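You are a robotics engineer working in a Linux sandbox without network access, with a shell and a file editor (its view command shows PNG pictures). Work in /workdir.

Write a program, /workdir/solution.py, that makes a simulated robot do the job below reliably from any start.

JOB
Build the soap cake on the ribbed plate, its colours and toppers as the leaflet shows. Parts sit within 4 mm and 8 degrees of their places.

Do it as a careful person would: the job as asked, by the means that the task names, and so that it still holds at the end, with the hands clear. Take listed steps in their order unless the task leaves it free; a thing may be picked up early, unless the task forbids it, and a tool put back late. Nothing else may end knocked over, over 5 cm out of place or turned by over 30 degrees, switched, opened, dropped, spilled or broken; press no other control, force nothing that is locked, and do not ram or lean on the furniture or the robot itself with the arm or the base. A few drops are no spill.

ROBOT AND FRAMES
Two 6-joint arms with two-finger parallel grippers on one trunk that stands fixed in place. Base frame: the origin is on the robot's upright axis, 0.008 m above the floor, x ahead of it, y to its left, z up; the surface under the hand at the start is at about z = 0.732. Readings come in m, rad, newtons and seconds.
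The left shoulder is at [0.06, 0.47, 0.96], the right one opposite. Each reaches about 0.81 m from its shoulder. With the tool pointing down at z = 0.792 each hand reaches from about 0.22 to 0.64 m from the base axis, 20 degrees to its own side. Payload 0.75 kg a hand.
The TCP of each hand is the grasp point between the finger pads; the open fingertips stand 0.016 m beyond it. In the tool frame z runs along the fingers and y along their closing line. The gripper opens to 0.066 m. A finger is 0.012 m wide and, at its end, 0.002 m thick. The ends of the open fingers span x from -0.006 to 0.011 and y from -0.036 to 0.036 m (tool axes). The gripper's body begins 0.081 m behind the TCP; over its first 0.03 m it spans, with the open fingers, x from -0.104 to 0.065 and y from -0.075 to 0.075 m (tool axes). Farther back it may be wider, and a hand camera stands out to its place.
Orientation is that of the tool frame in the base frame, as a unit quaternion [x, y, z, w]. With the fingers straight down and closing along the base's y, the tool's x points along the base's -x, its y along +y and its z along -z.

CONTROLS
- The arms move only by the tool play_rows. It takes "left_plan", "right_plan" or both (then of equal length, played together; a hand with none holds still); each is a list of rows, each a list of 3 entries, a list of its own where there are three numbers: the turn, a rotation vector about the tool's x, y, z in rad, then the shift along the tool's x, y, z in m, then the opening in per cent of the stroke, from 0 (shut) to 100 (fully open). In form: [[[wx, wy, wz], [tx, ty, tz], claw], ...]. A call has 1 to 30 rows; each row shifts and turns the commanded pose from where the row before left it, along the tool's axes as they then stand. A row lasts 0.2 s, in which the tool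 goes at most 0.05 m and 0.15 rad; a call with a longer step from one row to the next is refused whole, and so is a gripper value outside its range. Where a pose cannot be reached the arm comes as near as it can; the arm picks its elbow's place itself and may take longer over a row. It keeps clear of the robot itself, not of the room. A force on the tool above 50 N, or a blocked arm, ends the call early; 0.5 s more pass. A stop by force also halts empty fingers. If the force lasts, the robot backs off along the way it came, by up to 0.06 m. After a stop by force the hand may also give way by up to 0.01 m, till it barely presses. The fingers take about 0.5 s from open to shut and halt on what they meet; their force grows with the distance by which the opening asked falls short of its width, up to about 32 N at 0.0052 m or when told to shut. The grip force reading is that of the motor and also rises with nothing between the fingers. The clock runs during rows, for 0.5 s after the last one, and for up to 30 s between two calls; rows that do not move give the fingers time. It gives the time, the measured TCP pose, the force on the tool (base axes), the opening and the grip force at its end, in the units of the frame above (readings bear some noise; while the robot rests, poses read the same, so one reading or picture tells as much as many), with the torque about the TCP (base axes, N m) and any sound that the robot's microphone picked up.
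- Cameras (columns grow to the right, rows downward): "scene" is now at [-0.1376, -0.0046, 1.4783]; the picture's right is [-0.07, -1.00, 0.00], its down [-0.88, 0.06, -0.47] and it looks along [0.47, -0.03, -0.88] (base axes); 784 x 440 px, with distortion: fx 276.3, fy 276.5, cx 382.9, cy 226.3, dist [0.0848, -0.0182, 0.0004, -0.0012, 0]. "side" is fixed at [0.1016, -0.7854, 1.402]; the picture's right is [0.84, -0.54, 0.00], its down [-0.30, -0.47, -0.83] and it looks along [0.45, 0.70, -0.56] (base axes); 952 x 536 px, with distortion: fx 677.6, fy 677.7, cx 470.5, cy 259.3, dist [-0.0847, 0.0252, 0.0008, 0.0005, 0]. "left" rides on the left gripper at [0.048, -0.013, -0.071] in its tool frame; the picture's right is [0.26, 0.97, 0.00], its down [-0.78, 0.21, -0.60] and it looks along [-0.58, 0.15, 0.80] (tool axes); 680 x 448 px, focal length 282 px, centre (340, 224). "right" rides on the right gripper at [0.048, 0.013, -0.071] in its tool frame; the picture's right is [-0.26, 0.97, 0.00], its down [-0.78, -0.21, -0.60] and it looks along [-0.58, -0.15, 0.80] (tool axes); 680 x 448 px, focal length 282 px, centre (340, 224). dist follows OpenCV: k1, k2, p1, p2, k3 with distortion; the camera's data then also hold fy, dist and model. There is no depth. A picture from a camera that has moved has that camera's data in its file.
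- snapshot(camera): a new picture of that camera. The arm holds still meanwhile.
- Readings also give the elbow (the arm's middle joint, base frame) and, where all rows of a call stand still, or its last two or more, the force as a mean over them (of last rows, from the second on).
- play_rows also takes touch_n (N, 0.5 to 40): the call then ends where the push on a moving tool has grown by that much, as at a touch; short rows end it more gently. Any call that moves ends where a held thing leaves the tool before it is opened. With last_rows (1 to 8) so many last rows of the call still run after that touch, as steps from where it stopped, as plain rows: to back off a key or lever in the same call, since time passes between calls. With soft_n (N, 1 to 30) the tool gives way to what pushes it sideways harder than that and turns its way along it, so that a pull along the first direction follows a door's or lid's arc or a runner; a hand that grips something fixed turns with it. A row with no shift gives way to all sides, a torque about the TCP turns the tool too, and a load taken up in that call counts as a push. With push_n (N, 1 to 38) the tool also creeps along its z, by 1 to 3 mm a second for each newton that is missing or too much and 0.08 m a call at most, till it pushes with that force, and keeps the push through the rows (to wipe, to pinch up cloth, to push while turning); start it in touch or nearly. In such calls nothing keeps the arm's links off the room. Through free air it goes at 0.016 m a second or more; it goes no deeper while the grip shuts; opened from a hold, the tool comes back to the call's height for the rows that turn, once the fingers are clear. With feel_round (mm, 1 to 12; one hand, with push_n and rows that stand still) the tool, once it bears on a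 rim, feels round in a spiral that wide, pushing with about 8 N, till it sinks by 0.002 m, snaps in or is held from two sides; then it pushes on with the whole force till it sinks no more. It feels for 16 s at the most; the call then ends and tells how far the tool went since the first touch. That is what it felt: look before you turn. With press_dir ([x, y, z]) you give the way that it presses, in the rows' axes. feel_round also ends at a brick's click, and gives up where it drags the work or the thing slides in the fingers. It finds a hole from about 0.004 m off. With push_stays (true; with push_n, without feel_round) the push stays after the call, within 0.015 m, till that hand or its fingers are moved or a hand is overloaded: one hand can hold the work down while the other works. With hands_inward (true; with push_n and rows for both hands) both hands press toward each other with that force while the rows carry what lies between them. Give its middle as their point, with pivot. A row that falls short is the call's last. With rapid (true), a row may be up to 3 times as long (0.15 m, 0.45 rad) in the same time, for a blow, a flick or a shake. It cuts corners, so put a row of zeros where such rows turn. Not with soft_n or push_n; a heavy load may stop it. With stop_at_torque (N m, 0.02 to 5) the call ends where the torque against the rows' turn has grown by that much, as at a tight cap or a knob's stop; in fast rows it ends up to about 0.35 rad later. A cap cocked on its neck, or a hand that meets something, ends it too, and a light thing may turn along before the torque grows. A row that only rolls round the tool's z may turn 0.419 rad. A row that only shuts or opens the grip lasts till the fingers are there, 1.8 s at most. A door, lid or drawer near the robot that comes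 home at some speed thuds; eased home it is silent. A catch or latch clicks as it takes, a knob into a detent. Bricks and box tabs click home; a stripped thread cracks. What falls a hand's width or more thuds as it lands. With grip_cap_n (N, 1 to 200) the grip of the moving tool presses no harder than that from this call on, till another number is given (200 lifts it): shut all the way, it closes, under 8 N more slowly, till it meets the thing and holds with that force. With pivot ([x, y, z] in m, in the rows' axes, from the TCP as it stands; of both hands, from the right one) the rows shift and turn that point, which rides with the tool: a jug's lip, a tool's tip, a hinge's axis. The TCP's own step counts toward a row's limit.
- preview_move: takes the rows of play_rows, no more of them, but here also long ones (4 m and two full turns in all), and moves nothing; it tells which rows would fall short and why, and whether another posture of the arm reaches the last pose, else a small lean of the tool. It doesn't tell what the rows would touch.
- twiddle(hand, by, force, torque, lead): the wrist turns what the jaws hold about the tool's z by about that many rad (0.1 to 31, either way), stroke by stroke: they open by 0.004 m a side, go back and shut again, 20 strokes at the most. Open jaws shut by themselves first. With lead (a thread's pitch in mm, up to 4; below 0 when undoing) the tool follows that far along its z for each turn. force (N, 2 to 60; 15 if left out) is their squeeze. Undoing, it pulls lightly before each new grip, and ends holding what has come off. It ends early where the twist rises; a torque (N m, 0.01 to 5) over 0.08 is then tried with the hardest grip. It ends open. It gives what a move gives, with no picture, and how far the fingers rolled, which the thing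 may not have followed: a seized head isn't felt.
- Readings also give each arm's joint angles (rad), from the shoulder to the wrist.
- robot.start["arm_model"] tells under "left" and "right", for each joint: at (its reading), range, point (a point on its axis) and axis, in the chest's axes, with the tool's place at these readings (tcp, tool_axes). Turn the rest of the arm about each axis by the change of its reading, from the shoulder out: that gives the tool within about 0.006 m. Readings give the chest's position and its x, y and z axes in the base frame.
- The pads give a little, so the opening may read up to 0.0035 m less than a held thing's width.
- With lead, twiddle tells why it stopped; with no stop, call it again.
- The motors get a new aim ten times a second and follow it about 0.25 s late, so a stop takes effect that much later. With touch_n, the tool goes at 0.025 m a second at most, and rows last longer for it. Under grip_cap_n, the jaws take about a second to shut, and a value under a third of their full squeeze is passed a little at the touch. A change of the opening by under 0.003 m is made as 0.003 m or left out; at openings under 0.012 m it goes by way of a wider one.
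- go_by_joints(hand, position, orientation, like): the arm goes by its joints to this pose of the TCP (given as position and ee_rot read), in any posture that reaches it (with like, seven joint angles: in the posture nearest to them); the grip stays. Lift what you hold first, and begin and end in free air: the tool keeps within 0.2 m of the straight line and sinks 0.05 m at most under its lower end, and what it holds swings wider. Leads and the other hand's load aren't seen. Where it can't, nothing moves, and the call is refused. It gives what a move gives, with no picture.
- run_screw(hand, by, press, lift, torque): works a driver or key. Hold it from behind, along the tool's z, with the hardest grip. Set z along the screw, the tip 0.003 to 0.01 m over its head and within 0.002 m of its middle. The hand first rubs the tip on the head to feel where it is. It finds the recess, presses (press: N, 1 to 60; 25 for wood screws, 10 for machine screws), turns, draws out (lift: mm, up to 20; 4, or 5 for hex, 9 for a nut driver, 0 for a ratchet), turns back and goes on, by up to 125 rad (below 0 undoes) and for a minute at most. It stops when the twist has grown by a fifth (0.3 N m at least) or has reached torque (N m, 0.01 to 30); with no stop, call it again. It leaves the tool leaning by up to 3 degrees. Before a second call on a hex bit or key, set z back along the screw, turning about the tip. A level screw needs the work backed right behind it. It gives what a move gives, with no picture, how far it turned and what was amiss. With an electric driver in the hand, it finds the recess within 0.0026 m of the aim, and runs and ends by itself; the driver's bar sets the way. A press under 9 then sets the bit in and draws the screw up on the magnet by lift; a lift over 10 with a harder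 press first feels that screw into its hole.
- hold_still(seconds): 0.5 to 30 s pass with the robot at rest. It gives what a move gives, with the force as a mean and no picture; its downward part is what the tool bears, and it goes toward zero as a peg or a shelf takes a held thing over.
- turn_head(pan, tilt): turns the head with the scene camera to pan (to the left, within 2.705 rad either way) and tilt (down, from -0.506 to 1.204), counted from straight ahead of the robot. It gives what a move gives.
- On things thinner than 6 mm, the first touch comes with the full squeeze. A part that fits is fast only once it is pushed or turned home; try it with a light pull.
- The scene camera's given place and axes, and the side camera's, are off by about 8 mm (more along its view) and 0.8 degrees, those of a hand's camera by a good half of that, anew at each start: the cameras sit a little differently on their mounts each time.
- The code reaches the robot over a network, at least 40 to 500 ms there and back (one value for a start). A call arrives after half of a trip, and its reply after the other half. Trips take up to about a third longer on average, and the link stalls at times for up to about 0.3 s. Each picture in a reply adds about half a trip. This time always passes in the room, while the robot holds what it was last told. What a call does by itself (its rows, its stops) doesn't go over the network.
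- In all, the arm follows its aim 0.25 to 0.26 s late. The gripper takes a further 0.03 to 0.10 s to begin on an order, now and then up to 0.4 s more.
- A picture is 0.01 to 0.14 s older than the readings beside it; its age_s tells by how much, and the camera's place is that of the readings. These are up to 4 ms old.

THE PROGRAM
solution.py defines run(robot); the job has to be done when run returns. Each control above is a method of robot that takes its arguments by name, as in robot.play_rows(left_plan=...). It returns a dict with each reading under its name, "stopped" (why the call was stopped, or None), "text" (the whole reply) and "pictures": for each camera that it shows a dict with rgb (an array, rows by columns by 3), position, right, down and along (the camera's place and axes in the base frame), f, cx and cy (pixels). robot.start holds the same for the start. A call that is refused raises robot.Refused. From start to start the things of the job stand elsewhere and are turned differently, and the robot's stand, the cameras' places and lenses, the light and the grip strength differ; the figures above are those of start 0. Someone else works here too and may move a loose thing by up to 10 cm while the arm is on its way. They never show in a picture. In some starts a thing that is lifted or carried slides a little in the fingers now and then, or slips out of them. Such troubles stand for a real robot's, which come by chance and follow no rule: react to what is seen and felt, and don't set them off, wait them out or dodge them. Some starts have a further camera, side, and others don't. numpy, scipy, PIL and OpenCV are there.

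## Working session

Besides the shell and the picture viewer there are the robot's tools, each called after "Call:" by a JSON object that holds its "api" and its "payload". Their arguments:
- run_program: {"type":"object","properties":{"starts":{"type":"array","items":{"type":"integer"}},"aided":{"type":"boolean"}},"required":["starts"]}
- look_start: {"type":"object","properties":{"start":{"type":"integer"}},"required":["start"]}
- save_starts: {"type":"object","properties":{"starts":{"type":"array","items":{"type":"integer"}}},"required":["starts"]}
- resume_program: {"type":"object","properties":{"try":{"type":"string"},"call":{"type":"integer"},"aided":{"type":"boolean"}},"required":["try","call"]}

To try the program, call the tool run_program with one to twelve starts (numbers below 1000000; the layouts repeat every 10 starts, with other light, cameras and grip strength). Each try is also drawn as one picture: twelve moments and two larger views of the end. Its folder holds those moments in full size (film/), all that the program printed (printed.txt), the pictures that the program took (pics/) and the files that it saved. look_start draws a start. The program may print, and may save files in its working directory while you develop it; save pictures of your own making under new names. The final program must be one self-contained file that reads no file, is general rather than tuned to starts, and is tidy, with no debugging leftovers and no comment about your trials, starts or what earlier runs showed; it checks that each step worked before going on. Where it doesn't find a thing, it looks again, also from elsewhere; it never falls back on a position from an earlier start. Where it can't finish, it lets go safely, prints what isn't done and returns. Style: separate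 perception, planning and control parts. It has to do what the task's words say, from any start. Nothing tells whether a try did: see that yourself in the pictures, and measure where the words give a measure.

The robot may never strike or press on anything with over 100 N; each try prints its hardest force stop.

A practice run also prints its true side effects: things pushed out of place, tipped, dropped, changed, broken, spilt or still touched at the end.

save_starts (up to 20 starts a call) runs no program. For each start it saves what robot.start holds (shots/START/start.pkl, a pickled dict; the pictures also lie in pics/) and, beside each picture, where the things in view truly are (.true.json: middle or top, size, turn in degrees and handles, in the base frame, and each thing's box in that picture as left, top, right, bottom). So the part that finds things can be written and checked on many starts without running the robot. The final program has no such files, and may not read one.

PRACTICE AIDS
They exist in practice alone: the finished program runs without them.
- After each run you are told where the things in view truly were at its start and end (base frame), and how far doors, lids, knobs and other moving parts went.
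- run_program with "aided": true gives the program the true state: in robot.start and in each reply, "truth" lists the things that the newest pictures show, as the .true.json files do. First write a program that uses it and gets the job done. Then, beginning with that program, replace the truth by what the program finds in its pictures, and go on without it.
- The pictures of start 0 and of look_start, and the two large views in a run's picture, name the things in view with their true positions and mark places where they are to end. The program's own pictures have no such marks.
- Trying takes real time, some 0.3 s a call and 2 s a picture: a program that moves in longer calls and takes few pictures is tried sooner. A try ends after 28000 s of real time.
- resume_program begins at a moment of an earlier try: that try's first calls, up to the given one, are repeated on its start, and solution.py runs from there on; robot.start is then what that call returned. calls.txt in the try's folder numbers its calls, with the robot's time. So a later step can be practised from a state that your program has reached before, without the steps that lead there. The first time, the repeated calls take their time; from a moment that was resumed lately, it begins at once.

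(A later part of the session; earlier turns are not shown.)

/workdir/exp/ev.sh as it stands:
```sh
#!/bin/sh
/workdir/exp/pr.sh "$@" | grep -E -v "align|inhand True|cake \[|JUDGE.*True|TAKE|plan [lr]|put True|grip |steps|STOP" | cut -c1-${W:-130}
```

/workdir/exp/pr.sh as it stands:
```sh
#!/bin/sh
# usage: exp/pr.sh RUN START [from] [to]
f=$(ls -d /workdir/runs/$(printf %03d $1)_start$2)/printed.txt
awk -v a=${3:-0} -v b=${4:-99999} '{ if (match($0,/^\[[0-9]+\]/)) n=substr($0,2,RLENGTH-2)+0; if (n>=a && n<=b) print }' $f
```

```bash
cd /workdir && for s in 21 22 24 25 26 27; do echo "== $s"; exp/ev.sh 14 $s | grep -v -E "calib|JUDGE|plan None|put False None" | head -32; done
```

```text
== 21
[71] stock {'rack of 5': 1, 'rack of 4': 1, 'wedge': 8, 'rose': 1, 'core': 1, 'berry': 4, 'swirl': 4}
Looking again: the cake is not where it was.
[697] survey [ 0.522 -0.012  0.743] {'rack of 4': 1, 'rack of 5': 1}
Looking again: the cake is not where it was.
[735] survey [ 0.523 -0.014  0.742] {'rack of 4': 1, 'rack of 5': 1}
[735]   put False left famfull skew0 lean90 cost11.5 q[-0.67  0.94  1.11 -0.18  1.54 -0.28]
Looking again: the rose is not where it was seen.
[765] survey [ 0.523 -0.014  0.742] {'rack of 4': 1, 'rack of 5': 1, 'rose': 1}
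[780] SHOVE ('pink', 'rose') [0.553 0.092 0.758] ('left', array([-0.5 ,  0.94,  1.16, -0.88,  0.72, -0.2 ]), array([0.  , 0.03, 0.
Looking again: the rose could not be brought to its place as things lay.
[790] survey [ 0.523 -0.014  0.742] {'rack of 4': 1, 'rack of 5': 1, 'rose': 1}
[798] SHOVE ('pink', 'rose') [0.555 0.098 0.759] ('left', array([-0.58,  1.01,  0.89, -0.34,  1.01, -0.72]), array([0.011, 0.028, 
Looking again: the rose could not be brought to its place as things lay.
[808] survey [ 0.523 -0.014  0.742] {'rack of 4': 1, 'rack of 5': 1, 'rose': 1}
[826] SHOVE ('pink', 'rose') [0.574 0.088 0.758] ('left', array([-0.65,  1.03,  0.84, -0.04,  0.93, -0.06]), array([0.008, 0.02 , 
Looking again: the rose could not be brought to its place as things lay.
[840] survey [ 0.523 -0.014  0.742] {'rack of 4': 1, 'rack of 5': 1, 'rose': 1}
[848] SHOVE ('pink', 'rose') [0.581 0.097 0.759] ('left', array([-0.65,  1.04,  0.86, -0.04,  0.9 , -1.64]), array([0.011, 0.028, 
Looking again: the rose could not be brought to its place as things lay.
[862] survey [ 0.523 -0.014  0.742] {'rack of 4': 1, 'rack of 5': 1, 'rose': 1}
[880] SHOVE ('pink', 'rose') [0.568 0.086 0.758] ('left', array([-0.51,  0.96,  1.11, -0.85,  0.73,  1.32]), array([0.011, 0.028, 
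Looking again: the rose could not be brought to its place as things lay.
[893] survey [ 0.523 -0.014  0.742] {'rack of 4': 1, 'rack of 5': 1, 'rose': 1}
[899] SHOVE ('pink', 'rose') [0.574 0.094 0.758] ('left', array([-0.66,  0.99,  0.96, -0.04,  0.85, -0.07]), array([0.021, 0.021, 
Looking again: the rose could not be brought to its place as things lay.
Stopping: there is no headway after many tries. Not done: the pink rose in the middle.
[909] cpu 198
== 22
[70] stock {'rack of 5': 1, 'rack of 4': 1, 'wedge': 8, 'rose': 1, 'core': 1, 'berry': 4, 'swirl': 4}
[241]   put False left famfull skew0 lean10 cost27.0 q[-0.31  0.95  0.95 -0.13  1.17  1.35]
[417]     inhand False [-0.  0. -0. -0. -0. -0.] sup 0.42 19
Looking again: the swirl is not in the fingers as it was.
[423] survey [ 0.509 -0.016  0.747] {'rack of 5': 1, 'berry': 4, 'swirl': 3, 'rose': 1, 'rack of 4': 1}
[430]     inhand False [-0.  0. -0.  0. -0.  0.] sup 0.54 29
Looking again: the swirl is not in the fingers as it was.
[436] survey [ 0.509 -0.017  0.747] {'rack of 5': 1, 'berry': 4, 'swirl': 3, 'rose': 1, 'rack of 4': 1}
[446]     inhand False [ 0. -0.  0. -0.  0. -0.] sup 0.52 26
Looking again: the swirl is not in the fingers as it was.
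[452] survey [ 0.509 -0.017  0.747] {'rack of 5': 1, 'berry': 4, 'swirl': 3, 'rose': 1, 'rack of 4': 1}
[452]   put False right famfull skew0 lean50 cost9.0 q[ 0.25  1.    1.19  0.62  1.55 -2.41]
[580]     inhand False [ 0. -0.  0.  0.  0.  0.] sup 0.22 10
Looking again: the swirl is not in the fingers as it was.
[586] survey [ 0.509 -0.016  0.746] {'rack of 5': 1, 'rose': 1, 'berry': 4, 'rack of 4': 1}
[589]     inhand False [ 0.  0.  0.  0.  0. -0.] sup 0.22 12
Looking again: the swirl is not in the fingers as it was.
[595] survey [ 0.509 -0.016  0.746] {'rack of 5': 1, 'rose': 1, 'berry': 4, 'rack of 4': 1}
[595]   put False right famfull skew0 lean90 cost11.4 q[ 0.57  0.97  1.06 -0.02  1.58  0.12]
[627]     inhand False [ 0. -0.  0.  0. -0. -0.] sup 0.17 7
Looking again: the swirl is not in the fingers as it was.
[633] survey [ 0.509 -0.016  0.746] {'rack of 5': 1, 'rose': 1, 'berry': 4, 'rack of 4': 1}
[637]     inhand False [-0. -0.  0.  0. -0.  0.] sup 0.33 18
Looking again: the swirl is not in the fingers as it was.
[643] survey [ 0.509 -0.016  0.746] {'rack of 5': 1, 'rose': 1, 'berry': 4, 'rack of 4': 1}
[643]   put False right famfull skew0 lean80 cost11.4 q[0.48 1.08 0.92 0.18 1.74 0.4 ]
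[672]     inhand False [-0. -0. -0. -0. -0. -0.] sup 0.30 16
Looking again: the swirl is not in the fingers as it was.
[678] survey [ 0.509 -0.016  0.746] {'rack of 5': 1, 'rose': 1, 'berry': 4, 'rack of 4': 1}
[681]     inhand False [-0.  0. -0.  0. -0. -0.] sup 0.36 17
Looking again: the swirl is not in the fingers as it was.
[687] survey [ 0.509 -0.016  0.746] {'rack of 5': 1, 'rose': 1, 'berry': 4, 'rack of 4': 1}
== 24
[69] stock {'rack of 5': 1, 'rack of 4': 1, 'wedge': 8, 'rose': 1, 'core': 1, 'berry': 4, 'swirl': 4}
[155]   put False left famfull skew0 lean10 cost6.9 q[-1.03  0.82  1.25 -0.14  0.98  0.56]
Looking again: the wedge is not where it was seen.
[174] survey [ 0.509 -0.107  0.735] {'rack of 4': 1, 'wedge': 6, 'core': 1, 'berry': 4, 'swirl': 4, 'rose': 1, 'rack of 5': 1}
Looking again: the right arm was stopped: stopped in row 4 (right hand): the held thing left the tool; the commanded pose is now t
[222] survey [ 0.509 -0.108  0.735] {'rack of 4': 1, 'wedge': 5, 'core': 1, 'berry': 4, 'swirl': 4, 'rose': 1, 'rack of 5': 1}
[265]   put False right famside skew0 lean30 cost8.8 q[-0.04  1.03  0.92 -0.58  1.21  1.73]
Looking again: the right arm was stopped: stopped in row 6 (right hand): the held thing left the tool; the commanded pose is now t
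[276] survey [ 0.507 -0.107  0.735] {'rack of 4': 1, 'wedge': 4, 'core': 1, 'berry': 4, 'swirl': 4, 'rose': 1, 'rack of 5': 1}
[351]   put False left famfull skew0 lean20 cost9.7 q[-1.    0.74  1.45  0.29  0.75 -0.86]
Looking again: the brown core in the middle does not seem to sit right.
[735] survey [ 0.507 -0.105  0.736] {'rack of 5': 1, 'rack of 4': 1}
[735]   put False left famfull skew0 lean60 cost11.7 q[-0.84  0.61  1.75  0.01  0.57 -0.13]
[762] SHOVE ('pink', 'rose') [0.401 0.062 0.751] ('left', array([-0.81,  0.79,  1.35, -0.03,  1.06,  0.03]), array([ 0.   , -0.038
Looking again: the rose could not be brought to its place as things lay.
[771] survey [ 0.507 -0.106  0.736] {'rack of 5': 1, 'rack of 4': 1, 'rose': 1}
[786] SHOVE ('pink', 'rose') [0.385 0.031 0.751] ('left', array([-0.87,  0.88,  1.16, -0.03,  1.16,  0.03]), array([-0.011, -0.028
Looking again: the rose could not be brought to its place as things lay.
[798] survey [ 0.507 -0.106  0.736] {'rack of 5': 1, 'rack of 4': 1, 'rose': 1}
[828]   put False left famfull skew0 lean90 cost12.2 q[-0.68  1.11  0.93 -0.85  1.36  1.95]
Looking again: the left arm was stopped: stopped in row 25 (left hand): the held thing left the tool; the commanded pose is now th
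[836] survey [ 0.507 -0.106  0.736] {'rack of 5': 1, 'rack of 4': 1, 'rose': 1}
[897]     inhand False [-0.  0.  0.  0.  0.  0.] sup 1.00 5
Looking again: the rose is not in the fingers as it was.
[903] survey [ 0.51  -0.108  0.735] {'rack of 5': 1, 'rack of 4': 1}
[903]   put False right famfull skew0 lean90 cost12.7 q[ 0.17  0.77  1.69  0.85  1.11 -2.38]
Looking again: the cake is not where it was.
[942] survey [ 0.509 -0.106  0.736] {'rack of 5': 1, 'rack of 4': 1}
Looking again: the cake is not where it was.
[965] survey [ 0.511 -0.106  0.74 ] {'rack of 5': 1, 'rack of 4': 1}
The cake is built.
[974] cpu 237
== 25
[66] stock {'rack of 5': 1, 'rack of 4': 1, 'wedge': 8, 'rose': 1, 'core': 1, 'berry': 4, 'swirl': 4}
Looking again: the left arm was stopped: stopped in row 7 (left hand): the held thing left the tool; the commanded pose is now the
[110] survey [ 0.497 -0.035  0.739] {'rack of 4': 1, 'wedge': 8, 'core': 1, 'berry': 4, 'swirl': 4, 'rose': 1, 'rack of 5': 1}
Looking again: the swirl is not where it was seen.
[445] survey [ 0.495 -0.036  0.739] {'berry': 4, 'rose': 1, 'rack of 4': 1, 'swirl': 1, 'rack of 5': 1}
[482] survey [ 0.494 -0.036  0.739] {'berry': 4, 'rose': 1, 'rack of 4': 1, 'rack of 5': 1}
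Looking again: the swirl is not where it was seen.
[498] survey [ 0.494 -0.036  0.739] {'rose': 1, 'berry': 4, 'rack of 4': 1, 'rack of 5': 1}
Looking again: the swirl is not where it was seen.
[509] survey [ 0.494 -0.036  0.74 ] {'rose': 1, 'berry': 4, 'rack of 4': 1, 'rack of 5': 1}
Looking again: the cake is not where it was.
[694] survey [ 0.496 -0.036  0.739] {'rack of 4': 1, 'rack of 5': 1}
The cake is built.
[764] cpu 157
== 26
[67] stock {'rack of 5': 1, 'rack of 4': 1, 'wedge': 8, 'rose': 1, 'core': 1, 'berry': 4, 'swirl': 4}
Looking again: the wedge is not where it was seen.
[143] survey [0.526 0.182 0.744] {'rack of 5': 1, 'rack of 4': 1, 'rose': 1, 'wedge': 6, 'berry': 4, 'swirl': 4, 'core': 1}
[156]   put False right famfull skew0 lean0 cost7.4 q[ 0.98  0.82  1.21 -0.06  1.1  -0.53]
[285]   put False right famfull skew0 lean10 cost7.1 q[ 0.79  0.88  1.1   0.12  1.09 -1.19]
Looking again: the yellow wedge in slot 0 does not go in.
[357] survey [0.526 0.182 0.743] {'rack of 5': 1, 'rose': 1, 'wedge': 2, 'berry': 4, 'swirl': 4, 'core': 1, 'rack of 4': 1}
[394]   put False right famfull skew0 lean30 cost7.8 q[ 1.2   0.91  1.15 -0.4   0.61  0.71]
Looking again: the right arm was stopped: stopped in row 10 (right hand): the held thing left the tool; the commanded pose is now 
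[482] survey [0.526 0.182 0.744] {'rose': 1, 'swirl': 4, 'berry': 4, 'rack of 4': 1, 'rack of 5': 1, 'core': 1}
[494]   put False right famfull skew0 lean40 cost7.5 q[ 0.69  0.93  1.11  0.64  0.62 -1.03]
[660]   put False right famfull skew0 lean0 cost7.2 q[ 0.84  0.87  1.18 -0.06  1.09  0.12]
Looking again: the red berry in slot 5 does not go in.
[770] survey [0.527 0.183 0.746] {'berry': 2, 'rack of 4': 1, 'rack of 5': 1, 'rose': 1}
[784]     inhand False [-0. -0.  0.  0. -0. -0.] sup 0.49 21
Looking again: the berry is not in the fingers as it was.
[791] survey [0.526 0.181 0.743] {'berry': 2, 'rack of 4': 1, 'rack of 5': 1, 'rose': 1}
[791]   put False right famfull skew0 lean90 cost11.8 q[ 0.74  1.    1.   -0.02  0.67 -0.01]
[851] SHOVE ('red', 'berry') [0.571 0.002 0.76 ] ('right', array([ 0.72,  1.11,  0.86, -0.  ,  0.47, -0.  ]), array([-0.035,  0.01
Looking again: the berry could not be brought to its place as things lay.
[866] survey [0.526 0.181 0.744] {'berry': 2, 'rack of 4': 1, 'rack of 5': 1, 'rose': 1}
[884] SHOVE ('red', 'berry') [0.552 0.016 0.76 ] ('left', array([-0.87,  1.13,  0.77,  0.67,  0.84,  0.38]), array([-0.028, -0.011
Looking again: the berry could not be brought to its place as things lay.
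[900] survey [0.526 0.181 0.744] {'berry': 2, 'rack of 4': 1, 'rack of 5': 1, 'rose': 1}
Looking again: the cake is not where it was.
[968] survey [0.527 0.182 0.743] {'berry': 1, 'rack of 4': 1, 'rack of 5': 1, 'rose': 1}
[968]   put False left famfull skew0 lean100 cost11.7 q[ 0.05  0.58  1.95 -0.68  1.01  2.48]
[1050] SHOVE ('pink', 'rose') [0.716 0.594 0.76 ] ('left', array([ 0.3 ,  1.14,  0.72, -0.66,  0.85,  1.12]), array([-0.021,  0.02
Looking again: the rose could not be brought to its place as things lay.
[1061] survey [0.527 0.181 0.743] {'rack of 4': 1, 'rack of 5': 1, 'rose': 1}
[1066] SHOVE ('pink', 'rose') [0.704 0.609 0.76 ] ('left', array([ 0.35,  1.14,  0.73, -0.68,  0.86,  2.72]), array([-0.03,  0.  ,
Looking again: the rose could not be brought to its place as things lay.
== 27
[71] stock {'rack of 5': 1, 'rack of 4': 1, 'wedge': 8, 'rose': 1, 'core': 1, 'berry': 4, 'swirl': 4}
[317]   put False left famside skew0 lean20 cost8.1 q[-0.6   0.84  1.26  0.37  0.73 -0.71]
[483]     inhand False [ 0. -0.  0. -0. -0.  0.] sup 0.50 25
Looking again: the swirl is not in the fingers as it was.
[489] survey [0.433 0.027 0.733] {'swirl': 1, 'rack of 4': 1, 'rack of 5': 1, 'berry': 4, 'rose': 1}
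[498]     inhand False [ 0. -0.  0.  0. -0.  0.] sup 0.42 22
Looking again: the swirl is not in the fingers as it was.
[504] survey [0.433 0.027 0.733] {'swirl': 1, 'rack of 4': 1, 'rack of 5': 1, 'berry': 4, 'rose': 1}
[512]     inhand False [-0.  0. -0. -0.  0. -0.] sup 0.48 22
Looking again: the swirl is not in the fingers as it was.
[518] survey [0.433 0.026 0.734] {'swirl': 1, 'rack of 4': 1, 'rack of 5': 1, 'berry': 4, 'rose': 1}
[518]   put False right famfull skew0 lean40 cost8.0 q[ 0.43  0.84  1.48  0.57  1.32 -2.44]
[681]   put False right famfull skew0 lean90 cost11.3 q[ 0.33  0.69  1.69  0.66  0.74 -1.7 ]
[742]   put False right famfull skew0 lean100 cost11.1 q[ 1.12  0.72  1.7  -0.87  0.9   2.16]
The cake is built.
[843] cpu 184
```

View /workdir/runs/014_start21/film.png

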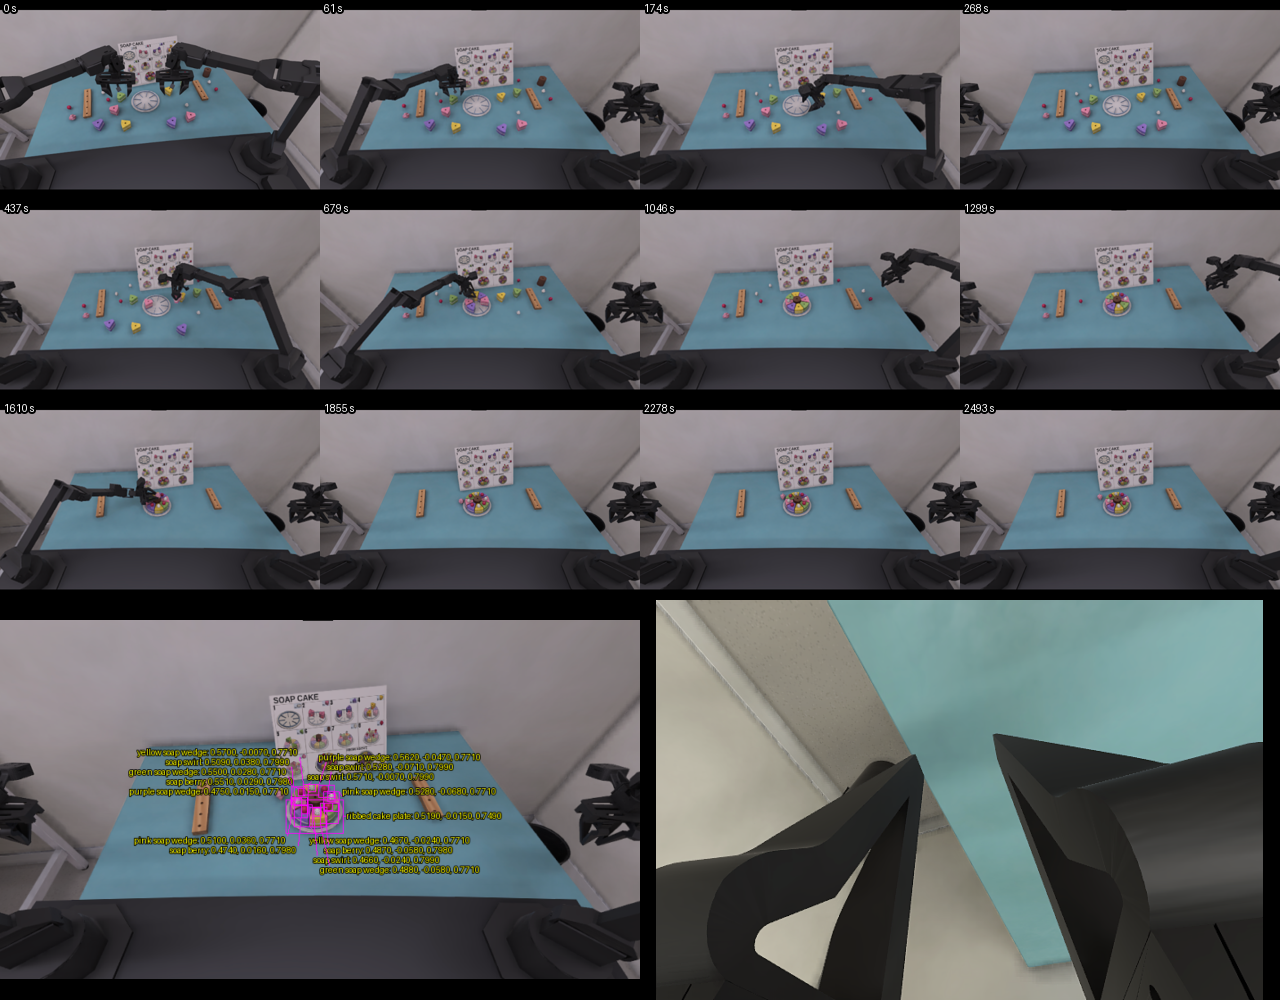

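```bash
cd /workdir && exp/pr.sh 14 21 655 782 | cut -c1-150; cat exp/look.py
```

```text
[655]     inhand True [ 0.   0.7 -0.   0.1 -0.1 -0.3] sup 0.88 37
[655]     cake [ 0.2 -0.5 -1.1  0.3  0.3 -0.2] sup 0.92 24 part [10.4  0.9 -0.   1.5  0.2 18.1]
[659]     align [ 0.7  0.1 -0.1] 4
[662]     inhand True [ 0.  -0.4 -0.1 -0.2  0.   0.2] sup 1.00 20
[662]     cake [ 0.   0.1  1.8 -0.6 -6.2  0.2] sup 0.71 15 part [ 8.7 -0.4  0.   2.   3.8 10.6]
[664]     inhand True [-0.  -0.7  0.1 -0.2 -0.1  0.3] sup 0.85 28
[664]     cake [ 0.4 -0.2 -1.1  1.5  6.  -0.5] sup 0.54 20 part [ 8.9  0.3  0.  -0.3 -6.3 16.8]
[668]     align [ 0.4 -0.  -0.3] 4
[671]     inhand True [ 0.  -0.2 -0.1  0.   0.   0.3] sup 0.95 21
[671]     cake [-0.1  0.  -0.2  0.   0.6  0.2] sup 0.85 23 part [ 9.3 -0.2  0.   2.  -2.3 11.2]
[673]     inhand True [ 0.   0.9  0.6  0.3  0.2 -0.5] sup 0.85 39
[673]     cake [-0.1 -0.1  0.5  0.1  0.4  0.2] sup 0.76 19 part [10.7 -0.5  0.   0.9 -0.4 17.4]
[675]     align [-0.1 -0.5  1.6] 2
[678]     inhand True [ 0.  -0.1  0.2 -0.2  0.2  0.2] sup 1.00 20
[678]     cake [ 0.   0.1  1.6 -1.  -6.5 -0.1] sup 0.70 16 part [ 9.1 -0.9  0.   3.5  4.7 10.9]
[680]     inhand True [ 0.  -0.8 -0.7 -0.2 -0.5  0.4] sup 0.87 27
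[680]     cake [ 0.1  0.  -2.2  0.9  5.  -0.5] sup 0.67 24 part [ 9.1  1.2 -0.  -1.4 -5.3 15.4]
[682]     align [0.6 0.4 0.8] 2
[685]     inhand True [ 0.  -0.4 -0.  -0.1  0.2  0.3] sup 0.95 20
[685]     cake [-0.5  0.   0.1  1.1  3.2  0.6] sup 0.73 19 part [ 9.4 -0.   0.   0.6 -5.9 10. ]
[687]     inhand True [ 0.   1.4 -0.2 -0.8 -0.1 -0.1] sup 0.84 31
[687]     cake [ 0.   0.2 -0.4 -0.7 -2.  -0.1] sup 0.86 25 part [11.4  0.1 -0.   2.8  3.1 17.4]
[688]     align [ 0.2 -0.2  1.1] 1
[691]     inhand True [-0.   0.1  0.3  0.2  0.2  0.2] sup 1.00 13
Looking again: the cake is not where it was.
[697] survey [ 0.522 -0.012  0.743] {'rack of 4': 1, 'rack of 5': 1}
[697]   put True left famfull skew0 lean80 cost7.8 q[-0.51  1.11  0.96 -1.5   1.04  1.94]
[700]     inhand True [-0.1  1.6  2.8  1.4  0.4 -0.6] sup 0.88 46
[700]     cake [ 0.2  0.6  2.6 -0.8 -2.8 -0.1] sup 1.00 40 part [ 9.6 -7.5  0.   5.4 12.9 49.3]
[700]   JUDGE core None True [-0.3 -0.5 -0.   0.8  1.6 -0.2] sup 1.00 29
[702]     align [ 0.7  1.1 -1.1] 2
[705]     align [-0.3  0.2 -1. ] 3
[706]     inhand True [-0.   0.2  1.4 -0.3 -0.1  0. ] sup 0.85 28
[706]     cake [-0.  -0.6 -1.7  0.7  0.1 -0.5] sup 0.90 27 part [ 9.4 -3.3  0.   0.7 -0.2 16. ]
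[708]     align [-0.4 -0.  -0.3] 2
[711]     inhand True [-0.  -0.1  0.3 -0.2 -0.4  0.1] sup 0.83 19
[711]     cake [-0.   0.1 -0.5  0.3 -0.7 -0.1] sup 0.94 17 part [ 8.7 -3.2  0.   0.9 -2.5 11.7]
[713]     inhand True [-0.  -0.1  0.9 -0.2  0.2  0.2] sup 0.86 25
[713]     cake [ 0.  -0.3  0.3 -0.3  0.5  0.1] sup 0.84 27 part [ 9.6 -2.8 -0.   2.1 -0.8 15. ]
[714]     align [ 0.   0.1 -0.7] 1
[717]     inhand True [-0.  -0.3  0.2 -0.2 -0.1  0.2] sup 0.84 21
[717]     cake [ 0.1  0.3  0.2 -0.   0.2 -0.1] sup 1.00 21 part [ 8.5 -2.9 -0.   1.8 -2.1 12. ]
[719]     inhand True [-0.  -0.3  0.3 -0.2  0.1  0.2] sup 0.88 28
[719]     cake [-0.1 -0.3 -0.5 -0.2  0.   0. ] sup 0.90 26 part [ 9.3 -2.3  0.   1.4 -1.3 16.9]
[720]     align [ 0.3  0.1 -0.1] 1
[723]     inhand True [-0.   0.1  0.1 -0.   0.   0.1] sup 0.87 20
[723]     cake [ 0.1  0.4  0.3  0.  -0.7  0.3] sup 1.00 18 part [ 9.2 -3.   0.   1.1 -0.4 10.2]
[725]     inhand True [ 0.  -0.2  0.2 -0.2 -0.   0.2] sup 0.86 30
[725]     cake [-0.1 -0.4 -0.   0.2  0.8 -0.3] sup 0.88 29 part [ 9.5 -2.4 -0.   1.  -0.8 18.4]
[726]     align [-0.3  0.1  1.4] 1
[729]     inhand True [ 0.   0.2 -0.   0.2  0.1  0.1] sup 0.78 14
Looking again: the cake is not where it was.
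[735] survey [ 0.523 -0.014  0.742] {'rack of 4': 1, 'rack of 5': 1}
[735]   put False left famfull skew0 lean90 cost11.5 q[-0.67  0.94  1.11 -0.18  1.54 -0.28]
[738]     inhand True [ 0.2  0.4  0.4  1.  -0.2 -0.7] sup 0.82 42
[739]     align [1.9 0.6 0.9] 1
[740]     align [1.1 0.  0.9] 1
[744] TAKE the pink rose in the middle ('pink', 'rose') [0.409 0.157 0.758] tilt 118
[744]   plan left famfull skew0 lean80 cost11.3 q[-0.61  1.19  0.69 -0.3   1.91 -0.25]
[753]   plan left famfull skew0 lean90 cost11.9 q[-0.66  1.08  0.85 -0.17  1.73 -0.26]
Looking again: the rose is not where it was seen.
[765] survey [ 0.523 -0.014  0.742] {'rack of 4': 1, 'rack of 5': 1, 'rose': 1}
[765] TAKE the pink rose in the middle ('pink', 'rose') [0.544 0.095 0.767] tilt 0
[765]   plan left famfull skew0 lean30 cost0.4 q[-0.52  0.92  1.17 -0.61  0.75  1.12]
[773]   plan None
[780] TAKE the pink rose in the middle ('pink', 'rose') [0.553 0.092 0.758] tilt 119
[780]   plan None
[780]   plan None
[780] SHOVE ('pink', 'rose') [0.553 0.092 0.758] ('left', array([-0.5 ,  0.94,  1.16, -0.88,  0.72, -0.2 ]), array([0.  , 0.03, 0.  ]))
exec(open('/workdir/exp/f8.py').read().split("\nif __name__")[0])
class Run:
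    def __init__(s,name):
        s.dir=name if '/' in name else glob.glob(f'/workdir/runs/{int(name.split(":")[0]):03d}_start{name.split(":")[1]}')[0]; s.log,m=pickle.load(open(s.dir+'/log.pkl','rb')); s.marks={x['n']:x for x in m}; s.K={}
    def picture(s,n):
        cam=s.log[n][1]['camera']; F=sorted((f for f in glob.glob(f'{s.dir}/pics/*.png') if '/000_' not in f),key=lambda f:int(f.split('/')[-1].split('_')[0]))
        f=F[sum(l[0]=='snapshot' for l in s.log[:n])] if F else f'{s.dir}/{n:03d}_{cam}.png'; assert cam in f,(f,cam)
        return dict(s.log[n][2]['pictures'][cam],rgb=cv2.imread(f)[:,:,::-1].copy())
    def state(s,n):
        m=s.marks[n]; cam=s.log[n][1]['camera']; w=World(); w.rescale(m['scale']); w.level=m['level']
        wd=next(l[2][cam+'_grip_width'] for l in s.log[n::-1] if cam+'_grip_width' in l[2]) if cam!='scene' else 0
        v=View(s.picture(n),m['pose'],m['light'],Thing(fingers_shape(wd),'white',m['tool']) if m['tool'] is not None else None)
        for i,(name,c,p,k) in enumerate(m['things']):
            t=Thing(w.shapes[name],c,p)
            if name=='plate': w.plate=t
            elif k=='cake':
                l=carry(inv(w.plate.pose),t.centre); w.built[Place(c,name,None if length(l[:2])<.02 else round(heading(l)/np.pi*4)%8)]=t
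            else: getattr(w,k).append(t)
        return v,w
if __name__=='__main__':
    R=Run(sys.argv[1]); ims=[]; mode='e'
    for a in sys.argv[2:]:
        if a.isalpha(): mode=a; continue
        lo,hi=(map(int,a.split('-')) if '-' in a else (int(a),int(a)))
        for n in R.marks:
            if lo<=n<=hi:
                v,w=R.state(n); T=w.held or [min(w.things,key=lambda t:length(t.centre-(v.fingers[0].pose[:3,3] if v.fingers else w.plate.centre)))]
                im=draw(v,T+[t for t in w.cake if t not in T],w.things,k=1) if mode=='e' else draw(v,T+[t for t in w.cake if t not in T],w.things,k=2,crop=200,flip=bool(v.fingers)) if mode=='c' else show(v,w,1,bool(v.fingers))
                cv2.putText(im,f"{n} {R.marks[n]['where'][-30:]}",(3,14),0,.5,(0,0,255),1); ims.append(im)
    mont(ims,'view/a.png',min(len(ims),5 if mode=='c' else 2 if len(ims)<5 else 3),.7 if mode=='c' else 1 if len(ims)<5 else .8)
```

```bash
cd /workdir && cat src/30_fitting.py
```

```text
# =============================================================================
# Perception: pictures, and laying shapes on them
# =============================================================================

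COLOURS = {  # hue in degrees, and the range of saturation, under white light
    "white": (40, 0, 0.03), "pink": (338, 0.2, 0.33), "red": (350, 0.5, 0.75),
    "purple": (258, 0.22, 0.42), "yellow": (50, 0.4, 0.65), "green": (90, 0.23, 0.42),
    "brown": (18, 0.24, 0.42), "wood": (34, 0.32, 0.45),
}


def tint_of(rgb):
    """Hue and saturation as one complex number."""
    return (rgb @ np.exp(2j * np.pi / 3 * np.arange(3)).astype(np.complex64)) / (rgb.max(-1) + 6)


def unlikeness(tint, hue, least, most):
    aligned = tint * np.complex64(np.exp(-1j * hue * DEG))
    return np.abs(aligned - aligned.real.clip(least, most))


def grown(mask, pixels):
    return cv2.dilate(mask.astype(np.uint8), None, iterations=pixels) > 0


def camera_pose(picture):
    pose = shift(picture["position"])
    axes = np.column_stack([picture["right"], picture["down"], picture["along"]])
    pose[:3, :3] = Rotation.from_matrix(axes).as_matrix()
    return pose


class Camera:
    """A camera without distortion in a known pose; a hand's camera unless told otherwise."""

    def __init__(self, pose, f=282, centre=(340, 224), size=(680, 448), fingers=None):
        self.pose, self.f, self.centre, self.size = pose, f, np.subtract(centre, 0.5), np.array(size)
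        self.fingers = [fingers] if fingers else []

    @property
    def eye(self):
        return self.pose[:3, 3]

    def project(self, points):
        local = (points - self.eye) @ self.pose[:3, :3]
        return local[..., :2] / np.maximum(local[..., 2:], 2 * MM) * self.f + self.centre

    def rays(self, pixels):
        flat = (np.asarray(pixels, float) - self.centre) / self.f
        return flat @ self.pose[:3, :2].T + self.pose[:3, 2]

    def on_level(self, pixels, height):
        rays = self.rays(pixels)
        return self.eye + rays * (height - self.eye[2]) / np.minimum(rays[..., 2:], -1e-3)

    def frames(self, pixels, border=3):
        return ((pixels > border) & (pixels < self.size - 1 - border)).all(-1)

    def shows(self, points, others=(), margin=2 * MM):
        shown = self.frames(self.project(points))
        for other in [*self.fingers, *others]:
            shown[shown] = ~other.hides(self.eye, points[shown], margin)
        return shown


class View(Camera):
    """A picture, freed of distortion and colour cast."""

    def __init__(self, picture, pose, light=None, fingers=None):
        self.raw = np.asarray(picture["rgb"])
        super().__init__(pose, picture["f"], (picture["cx"], picture["cy"]), self.raw.shape[1::-1],
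                         fingers)
        if "dist" in picture:
            lens, plain = (np.array([[self.f, 0, self.centre[0]], [0, fy, self.centre[1]],
                                     [0, 0, 1]]) for fy in (picture["fy"], self.f))
            self.raw = cv2.undistort(self.raw, lens, np.array(picture["dist"]), None, plain)
        if light is not None:
            self.balance(light)

    def balance(self, light):
        """Light is how white things and the table look to this camera."""
        self.light = white, table = np.array(light, np.float32)
        gains = white.max() / white
        self.rgb = cv2.GaussianBlur(np.minimum(self.raw * gains, 255), (0, 0), 0.7)
        tint = tint_of(table * gains)
        self.colours = {**COLOURS, "table": (np.angle(tint) / DEG, abs(tint), 2 * abs(tint))}

    def raw_at(self, points):
        column, row = self.project(points[self.shows(points, margin=6 * MM)]).round().astype(int).T
        return cv2.blur(self.raw, (3, 3))[row, column].astype(float)

    @cached_property
    def labels(self):
        """Where each colour shows; a pixel between two colours counts for both."""
        tint = tint_of(self.rgb)
        unlike = np.array([unlikeness(tint, *look) for look in self.colours.values()])
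        likely = unlike <= unlike.min(0) + 0.04 * (abs(tint) > 0.22)
        level = self.rgb.max(2)
        table = np.median(np.r_[level[likely[-1]], 150])
        clear = (level * (1 + 2 * abs(tint)) > 0.5 * table) & ~self.mask(self.fingers)
        labels = dict(zip(self.colours, likely & clear))
        fringe = grown(labels["table"], 2) & ~labels["table"]       # where blur turns red to pink
        labels["red"] |= grown(labels["red"], 1) & fringe
        return labels

    def sample(self, pixels):
        pixels = pixels.astype(np.float32).reshape(len(pixels), -1, 2)
        return cv2.remap(self.rgb, pixels, None, cv2.INTER_CUBIC, borderMode=cv2.BORDER_REPLICATE)

    def outlines(self, thing):
        return [cv2.convexHull(self.project(carry(thing.pose, solid.corners)).astype(np.float32))
                for solid in thing.shape.solids]

    def mask(self, things, grow=0):
        mask = np.zeros(self.size[::-1], np.uint8)
        for thing in things:
            if ((thing.corners - self.eye) @ self.pose[:3, 2]).max() > 10 * MM:
                for outline in self.outlines(thing):
                    cv2.fillConvexPoly(mask, outline.round().astype(np.int32), 1)
        return grown(mask, grow)


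def measure_light(views, middle, radius):
    """How white things and the table look, from a stretch of table that has the plate in it."""
    spots = np.random.default_rng(0).uniform(-radius, radius, (6000, 3)) * [1, 1, 0] + middle
    seen = np.vstack([view.raw_at(spots) for view in views])
    clipped = seen.max(1) > 242
    if np.count_nonzero(~clipped) < 300:
        raise Trouble("the table is out of view")
    seen, glare = seen[~clipped], min(clipped.mean(), 0.45)
    level, blue = seen.min(1), (seen[:, 2] - seen[:, 0]) / (seen.max(1) + 20)
    table = np.median(seen[np.argsort(blue)[len(blue) // 2:]], axis=0)
    # Under glare only the plate's shaded parts tell, and they are duller than its blue ribs.
    pale = level >= np.interp(0.67 - 0.4 * glare, [0, 1], [table.min(), np.percentile(level, 99)])
    return np.median(seen[pale & (blue <= np.percentile(blue[pale], 60 - 80 * glare))], axis=0), table


def doubt(tilt, yaw, across, up):
    """Covariance of a pose, from degrees and millimetres."""
    return np.diag(np.r_[np.array([tilt, tilt, yaw]) * DEG, np.array([across, across, up]) * MM]) ** 2


def find_edges(view, pixels, normals, signs, colour, reach):
    """How far along each normal the wanted edge lies, in pixels; NaN where there is none."""
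    steps = np.arange(-np.ceil(reach.max()) - 2, np.ceil(reach.max()) + 2.1, 0.5)
    line = view.sample(pixels[:, None] + normals[:, None] * steps[:, None]).clip(0)
    change = line[:, 2:] - line[:, :-2]
    slope = length(change - 0.6 * change.mean(2, keepdims=True))
    before, peak, after = slope[:, 2:-4], slope[:, 3:-3], slope[:, 4:-2]
    look = view.colours[colour]
    like = (1 - unlikeness(tint_of(line), *look) / (0.25 + 0.5 * look[1])).clip(0)
    inner, outer, light = like[:, :-8], like[:, 8:], np.log(line.max(2) + 10)
    paint, darker = (inner - outer - 0.15) * inner, light[:, :-8] - light[:, 8:]
    contrast = np.choose(signs[:, None], [paint, darker - 0.08, (inner + outer > 1.5) * (peak - 2.0),
                                          np.maximum(paint, (abs(darker) - 0.08) * inner ** 2),
                                          np.maximum(paint, (darker - 0.12) * inner ** 2 / 2)])
    steps = steps[4:-4]
    score = np.sqrt(contrast.clip(0) * peak) * (peak >= before) * (peak > after)
    score *= (1.5 - (steps / reach[:, None]) ** 2) * (np.abs(steps) <= reach[:, None])
    best = np.arange(len(pixels)), score.argmax(1)
    bend = np.minimum(before[best] - 2 * peak[best] + after[best], -1e-6)
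    offset = steps[best[1]] + 0.25 * (before[best] - after[best]) / bend
    return np.where(score[best] > 0, offset, np.nan)


def match_edges(view, thing, others, reach):
    """Points on a thing's edges, with their pull on it, their miss and its usual size."""
    edges = thing.shape.edges_from(carry(inv(thing.pose), view.eye))
    points = carry(thing.pose, edges["point"])
    nearer = points + 3 * MM * unit(view.eye - points)
    shown = view.shows(nearer, [other for other in others if other is not thing], 1.0 * MM)
    edges, points = edges[shown], points[shown]
    if not shown.any():
        return points, points, np.zeros(0), np.zeros(0), np.zeros(0)
    pixels = view.project(points)
    along, outward = (view.project(carry(thing.pose, edges["point"] + 1e-4 * unit(edges[way])))
                      - pixels for way in ("along", "outward"))
    normals = unit(along[:, ::-1] * [1, -1])
    normals *= np.where((normals * outward).sum(1, keepdims=True) < 0, -1, 1)
    zoom = view.f / ((points - view.eye) @ view.pose[:3, 2])
    noise = np.hypot(0.35, edges["rough"] * zoom)
    if thing.shape.name in HEADS and thing.seen_from < 0.3:
        for other in [*view.fingers, *others]:
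            if other.colour == thing.colour and other is not thing:
                edges["sign"][other.hides(view.eye, points + unit(points - view.eye), 0)] = FAINT
    miss = find_edges(view, pixels, normals, edges["sign"], thing.colour, reach + 2 * noise)
    recede = -(normals * (pixels - view.centre)).sum(1) / view.f
    pull = np.column_stack([normals, recede]) @ view.pose[:3, :3].T * zoom[:, None]
    return points, pull, miss, noise, edges["sign"]


@dataclass
class Fit:
    shown: int              # edge points in view
    count: int              # how many of them lie on an edge of the picture
    closeness: float        # their share, weighted by how well they do, to choose between like poses
    hole: float             # their share for the hole's rim alone; 1 if it is out of view
    doubt: np.ndarray

    @property
    def support(self):
        return self.count / self.shown

    @property
    def good(self):
        return self.support > 0.55 and self.count >= 12


def fit(views, things, others, prior, reach=6):
    """Move things, as one body, till their edges lie on those of the pictures."""
    pivot, poses = things[0].centre, [thing.pose for thing in things]
    stiffness, moved = inv(prior), np.zeros(6)
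    for reach in np.r_[np.geomspace(reach, 1.5, 3 + int(reach) // 3), 1.5]:
        matches = [match_edges(view, thing, others, reach) for view in views for thing in things]
        points, pull, miss, noise, signs = (np.concatenate(part) for part in zip(*matches))
        rates = np.hstack([np.cross(points - pivot - moved[3:], pull), pull])
        found, miss, step = np.isfinite(miss), np.nan_to_num(miss), np.zeros(6)
        for _ in range(4):
            rest = (miss - rates @ step) / (0.4 * reach + 2 * noise)
            weighted = rates.T * found / (2 * noise * (1 + rest ** 2)) ** 2
            sureness = weighted @ rates + stiffness
            step = np.linalg.solve(sureness, weighted @ miss - stiffness @ moved)
        moved += step
        for thing, pose in zip(things, poses):
            thing.pose = about(pivot, twist(moved)) @ pose
    close = found * (1 - ((miss - rates @ step) / (0.5 + 2 * noise)) ** 2).clip(0)
    close, rim = close[signs != CREASE], close[signs == SHADE] > 0
    shown = max(len(close), 1)
    return Fit(shown, np.count_nonzero(close), close.sum() / shown,
               rim.mean() if len(rim) > 5 else 1.0, inv(sureness))


def best_fit(views, things, others, guesses, prior, reach, enough=0.55, plenty=0.8):
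    """Fit from several guesses, each a move with a weight; tells whether any of them matched."""
    before = best = [thing.pose for thing in things]
    best_worth = 0
    for move, weight in guesses:
        for thing, pose in zip(things, before):
            thing.pose = move @ pose
        result = fit(views, things, others, prior, reach)
        if result.support > enough and result.count >= 12 and weight * result.closeness > best_worth:
            best, best_worth = [thing.pose for thing in things], weight * result.closeness
            if weight * result.support > plenty:
                break
    for thing, pose in zip(things, best):
        thing.pose = pose
    return best_worth > 0


def slide(view, thing, evidence, reach, halo=5):
    """Where near its place in the picture a thing's silhouette covers the evidence best.

    Evidence is 1 for the thing's colour, -1 for the table and 0 for what tells nothing.
    Colour in a halo round the silhouette, so many 32nds of its size wide, counts against it.
    Gives the pixel of the thing's centre, and a score of at most 1.
    """
    outlines = view.outlines(thing)
    low, high = np.vstack(outlines).min((0, 1)), np.vstack(outlines).max((0, 1))
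    zoom = 32 / np.sqrt(np.prod(high - low))
    low, high = low - (halo + 1) / zoom, high + (halo + 1) / zoom
    inside = np.zeros(np.ceil((high - low) * zoom).astype(int)[::-1], np.float32)
    for outline in outlines:
        cv2.fillConvexPoly(inside, ((outline - low) * zoom * 16).astype(np.int32), 1, shift=4)
    around = cv2.dilate(inside, None, iterations=halo) - cv2.dilate(inside, None)
    room = int(reach * zoom) + 1
    crop = np.column_stack([np.eye(2) * zoom, room - low * zoom])
    patch = cv2.warpAffine(evidence, crop, [n + 2 * room for n in inside.shape[::-1]])
    scores = (cv2.matchTemplate(patch, inside, cv2.TM_CCORR)
              - cv2.matchTemplate(patch.clip(0), around, cv2.TM_CCORR))
    _, score, _, best = cv2.minMaxLoc(scores)
    return view.project(thing.centre) + (np.array(best) - room) / zoom, score / inside.sum()
```

```bash
cd /workdir && exp/pr.sh 14 21 615 655 | cut -c1-150; python3 exp/look.py 14:21 e 640-664 
```

```text
[616]     inhand True [ 0.1 -0.5 -0.   0.1  0.  -0.6] sup 0.96 44
[616]   put True left famfull skew0 lean30 cost0.0 q[-0.73  0.92  1.01  0.03  0.7  -0.19]
[618]     inhand True [ 0.  -0.2  0.1  0.1 -0.1 -0.2] sup 0.93 43
[618]     cake [0.4 0.4 0.1 0.1 0.9 0.3] sup 0.78 119 part [-1.2 -0.4  0.   2.8  3.8 68.3]
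[618]   JUDGE wedge 1 True [-0.7 -0.  -0.   0.9 -0.4 -0.1] sup 1.00 49
[619]     align [-0.5 -1.1  1.3] 1
[621]     align [0.3 0.9 0.1] 2
[622]     inhand True [-0.1  0.1  0.2  0.1 -0.1 -0.1] sup 0.98 45
[622]     cake [-0.2 -0.2 -0.2  0.1 -0.4 -0.5] sup 0.89 111 part [ 0.5 -0.2  0.   2.1  0.2 15.9]
[622]   JUDGE wedge 1 True [-0.3  0.2  0.1  0.8 -0.2 -0.3] sup 1.00 34
[625]     align [ 0.6 -0.1 -0.3] 3
[628]     inhand True [-0.4  0.6  0.4 -0.1  0.2  0.2] sup 0.93 27
[628]     cake [-0.  -0.2 -0.   0.1 -0.1  0. ] sup 0.83 84 part [ 0.5 -0.4 -0.   1.  -0.8  4.3]
[631]   JUDGE berry 1 True [-0.1  0.2 -0.   0.3 -0.2 -0.3] sup 1.00 37
[631] TAKE the pink rose in the middle ('pink', 'rose') [0.429 0.416 0.763] tilt 42
[631]   plan left famfull skew0 lean30 cost0.3 q[-0.21  0.54  1.88  0.14  0.91  0.66]
[636]   plan left famfull skew0 lean80 cost8.0 q[ 0.24  0.54  2.08 -1.01  0.85 -0.8 ]
[640]     align [ 1.  -0.1  0.1] 1
[642]     align [-0.6 -0.5 -0.3] 1
[645]     align [-0.3 -0.4 -1. ] 2
[647]   grip 32.5
[649]     inhand True [-0.   1.7  0.8 -0.1 -0.1 -0.6] sup 0.81 42
[649]   put True left famfull skew0 lean80 cost7.8 q[-0.57  0.96  1.28 -1.81  0.78  2.15]
[652]     inhand True [ 0.   1.6  0.2  0.3 -0.2 -0.6] sup 0.98 51
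[652]     cake [-0.1  0.3  0.9 -0.2 -1.1 -0. ] sup 0.93 39 part [11.4 -1.2  0.  -0.1 12.2 51.6]
[652]   JUDGE core None True [-0.2 -0.4  0.   0.7  1.9 -0.1] sup 1.00 29
[653]     align [0.5 0.5 1.8] 1
[654]     align [ 0.5 -0.2  1.6] 1
[655]     inhand True [ 0.   0.7 -0.   0.1 -0.1 -0.3] sup 0.88 37
[655]     cake [ 0.2 -0.5 -1.1  0.3  0.3 -0.2] sup 0.92 24 part [10.4  0.9 -0.   1.5  0.2 18.1]
```

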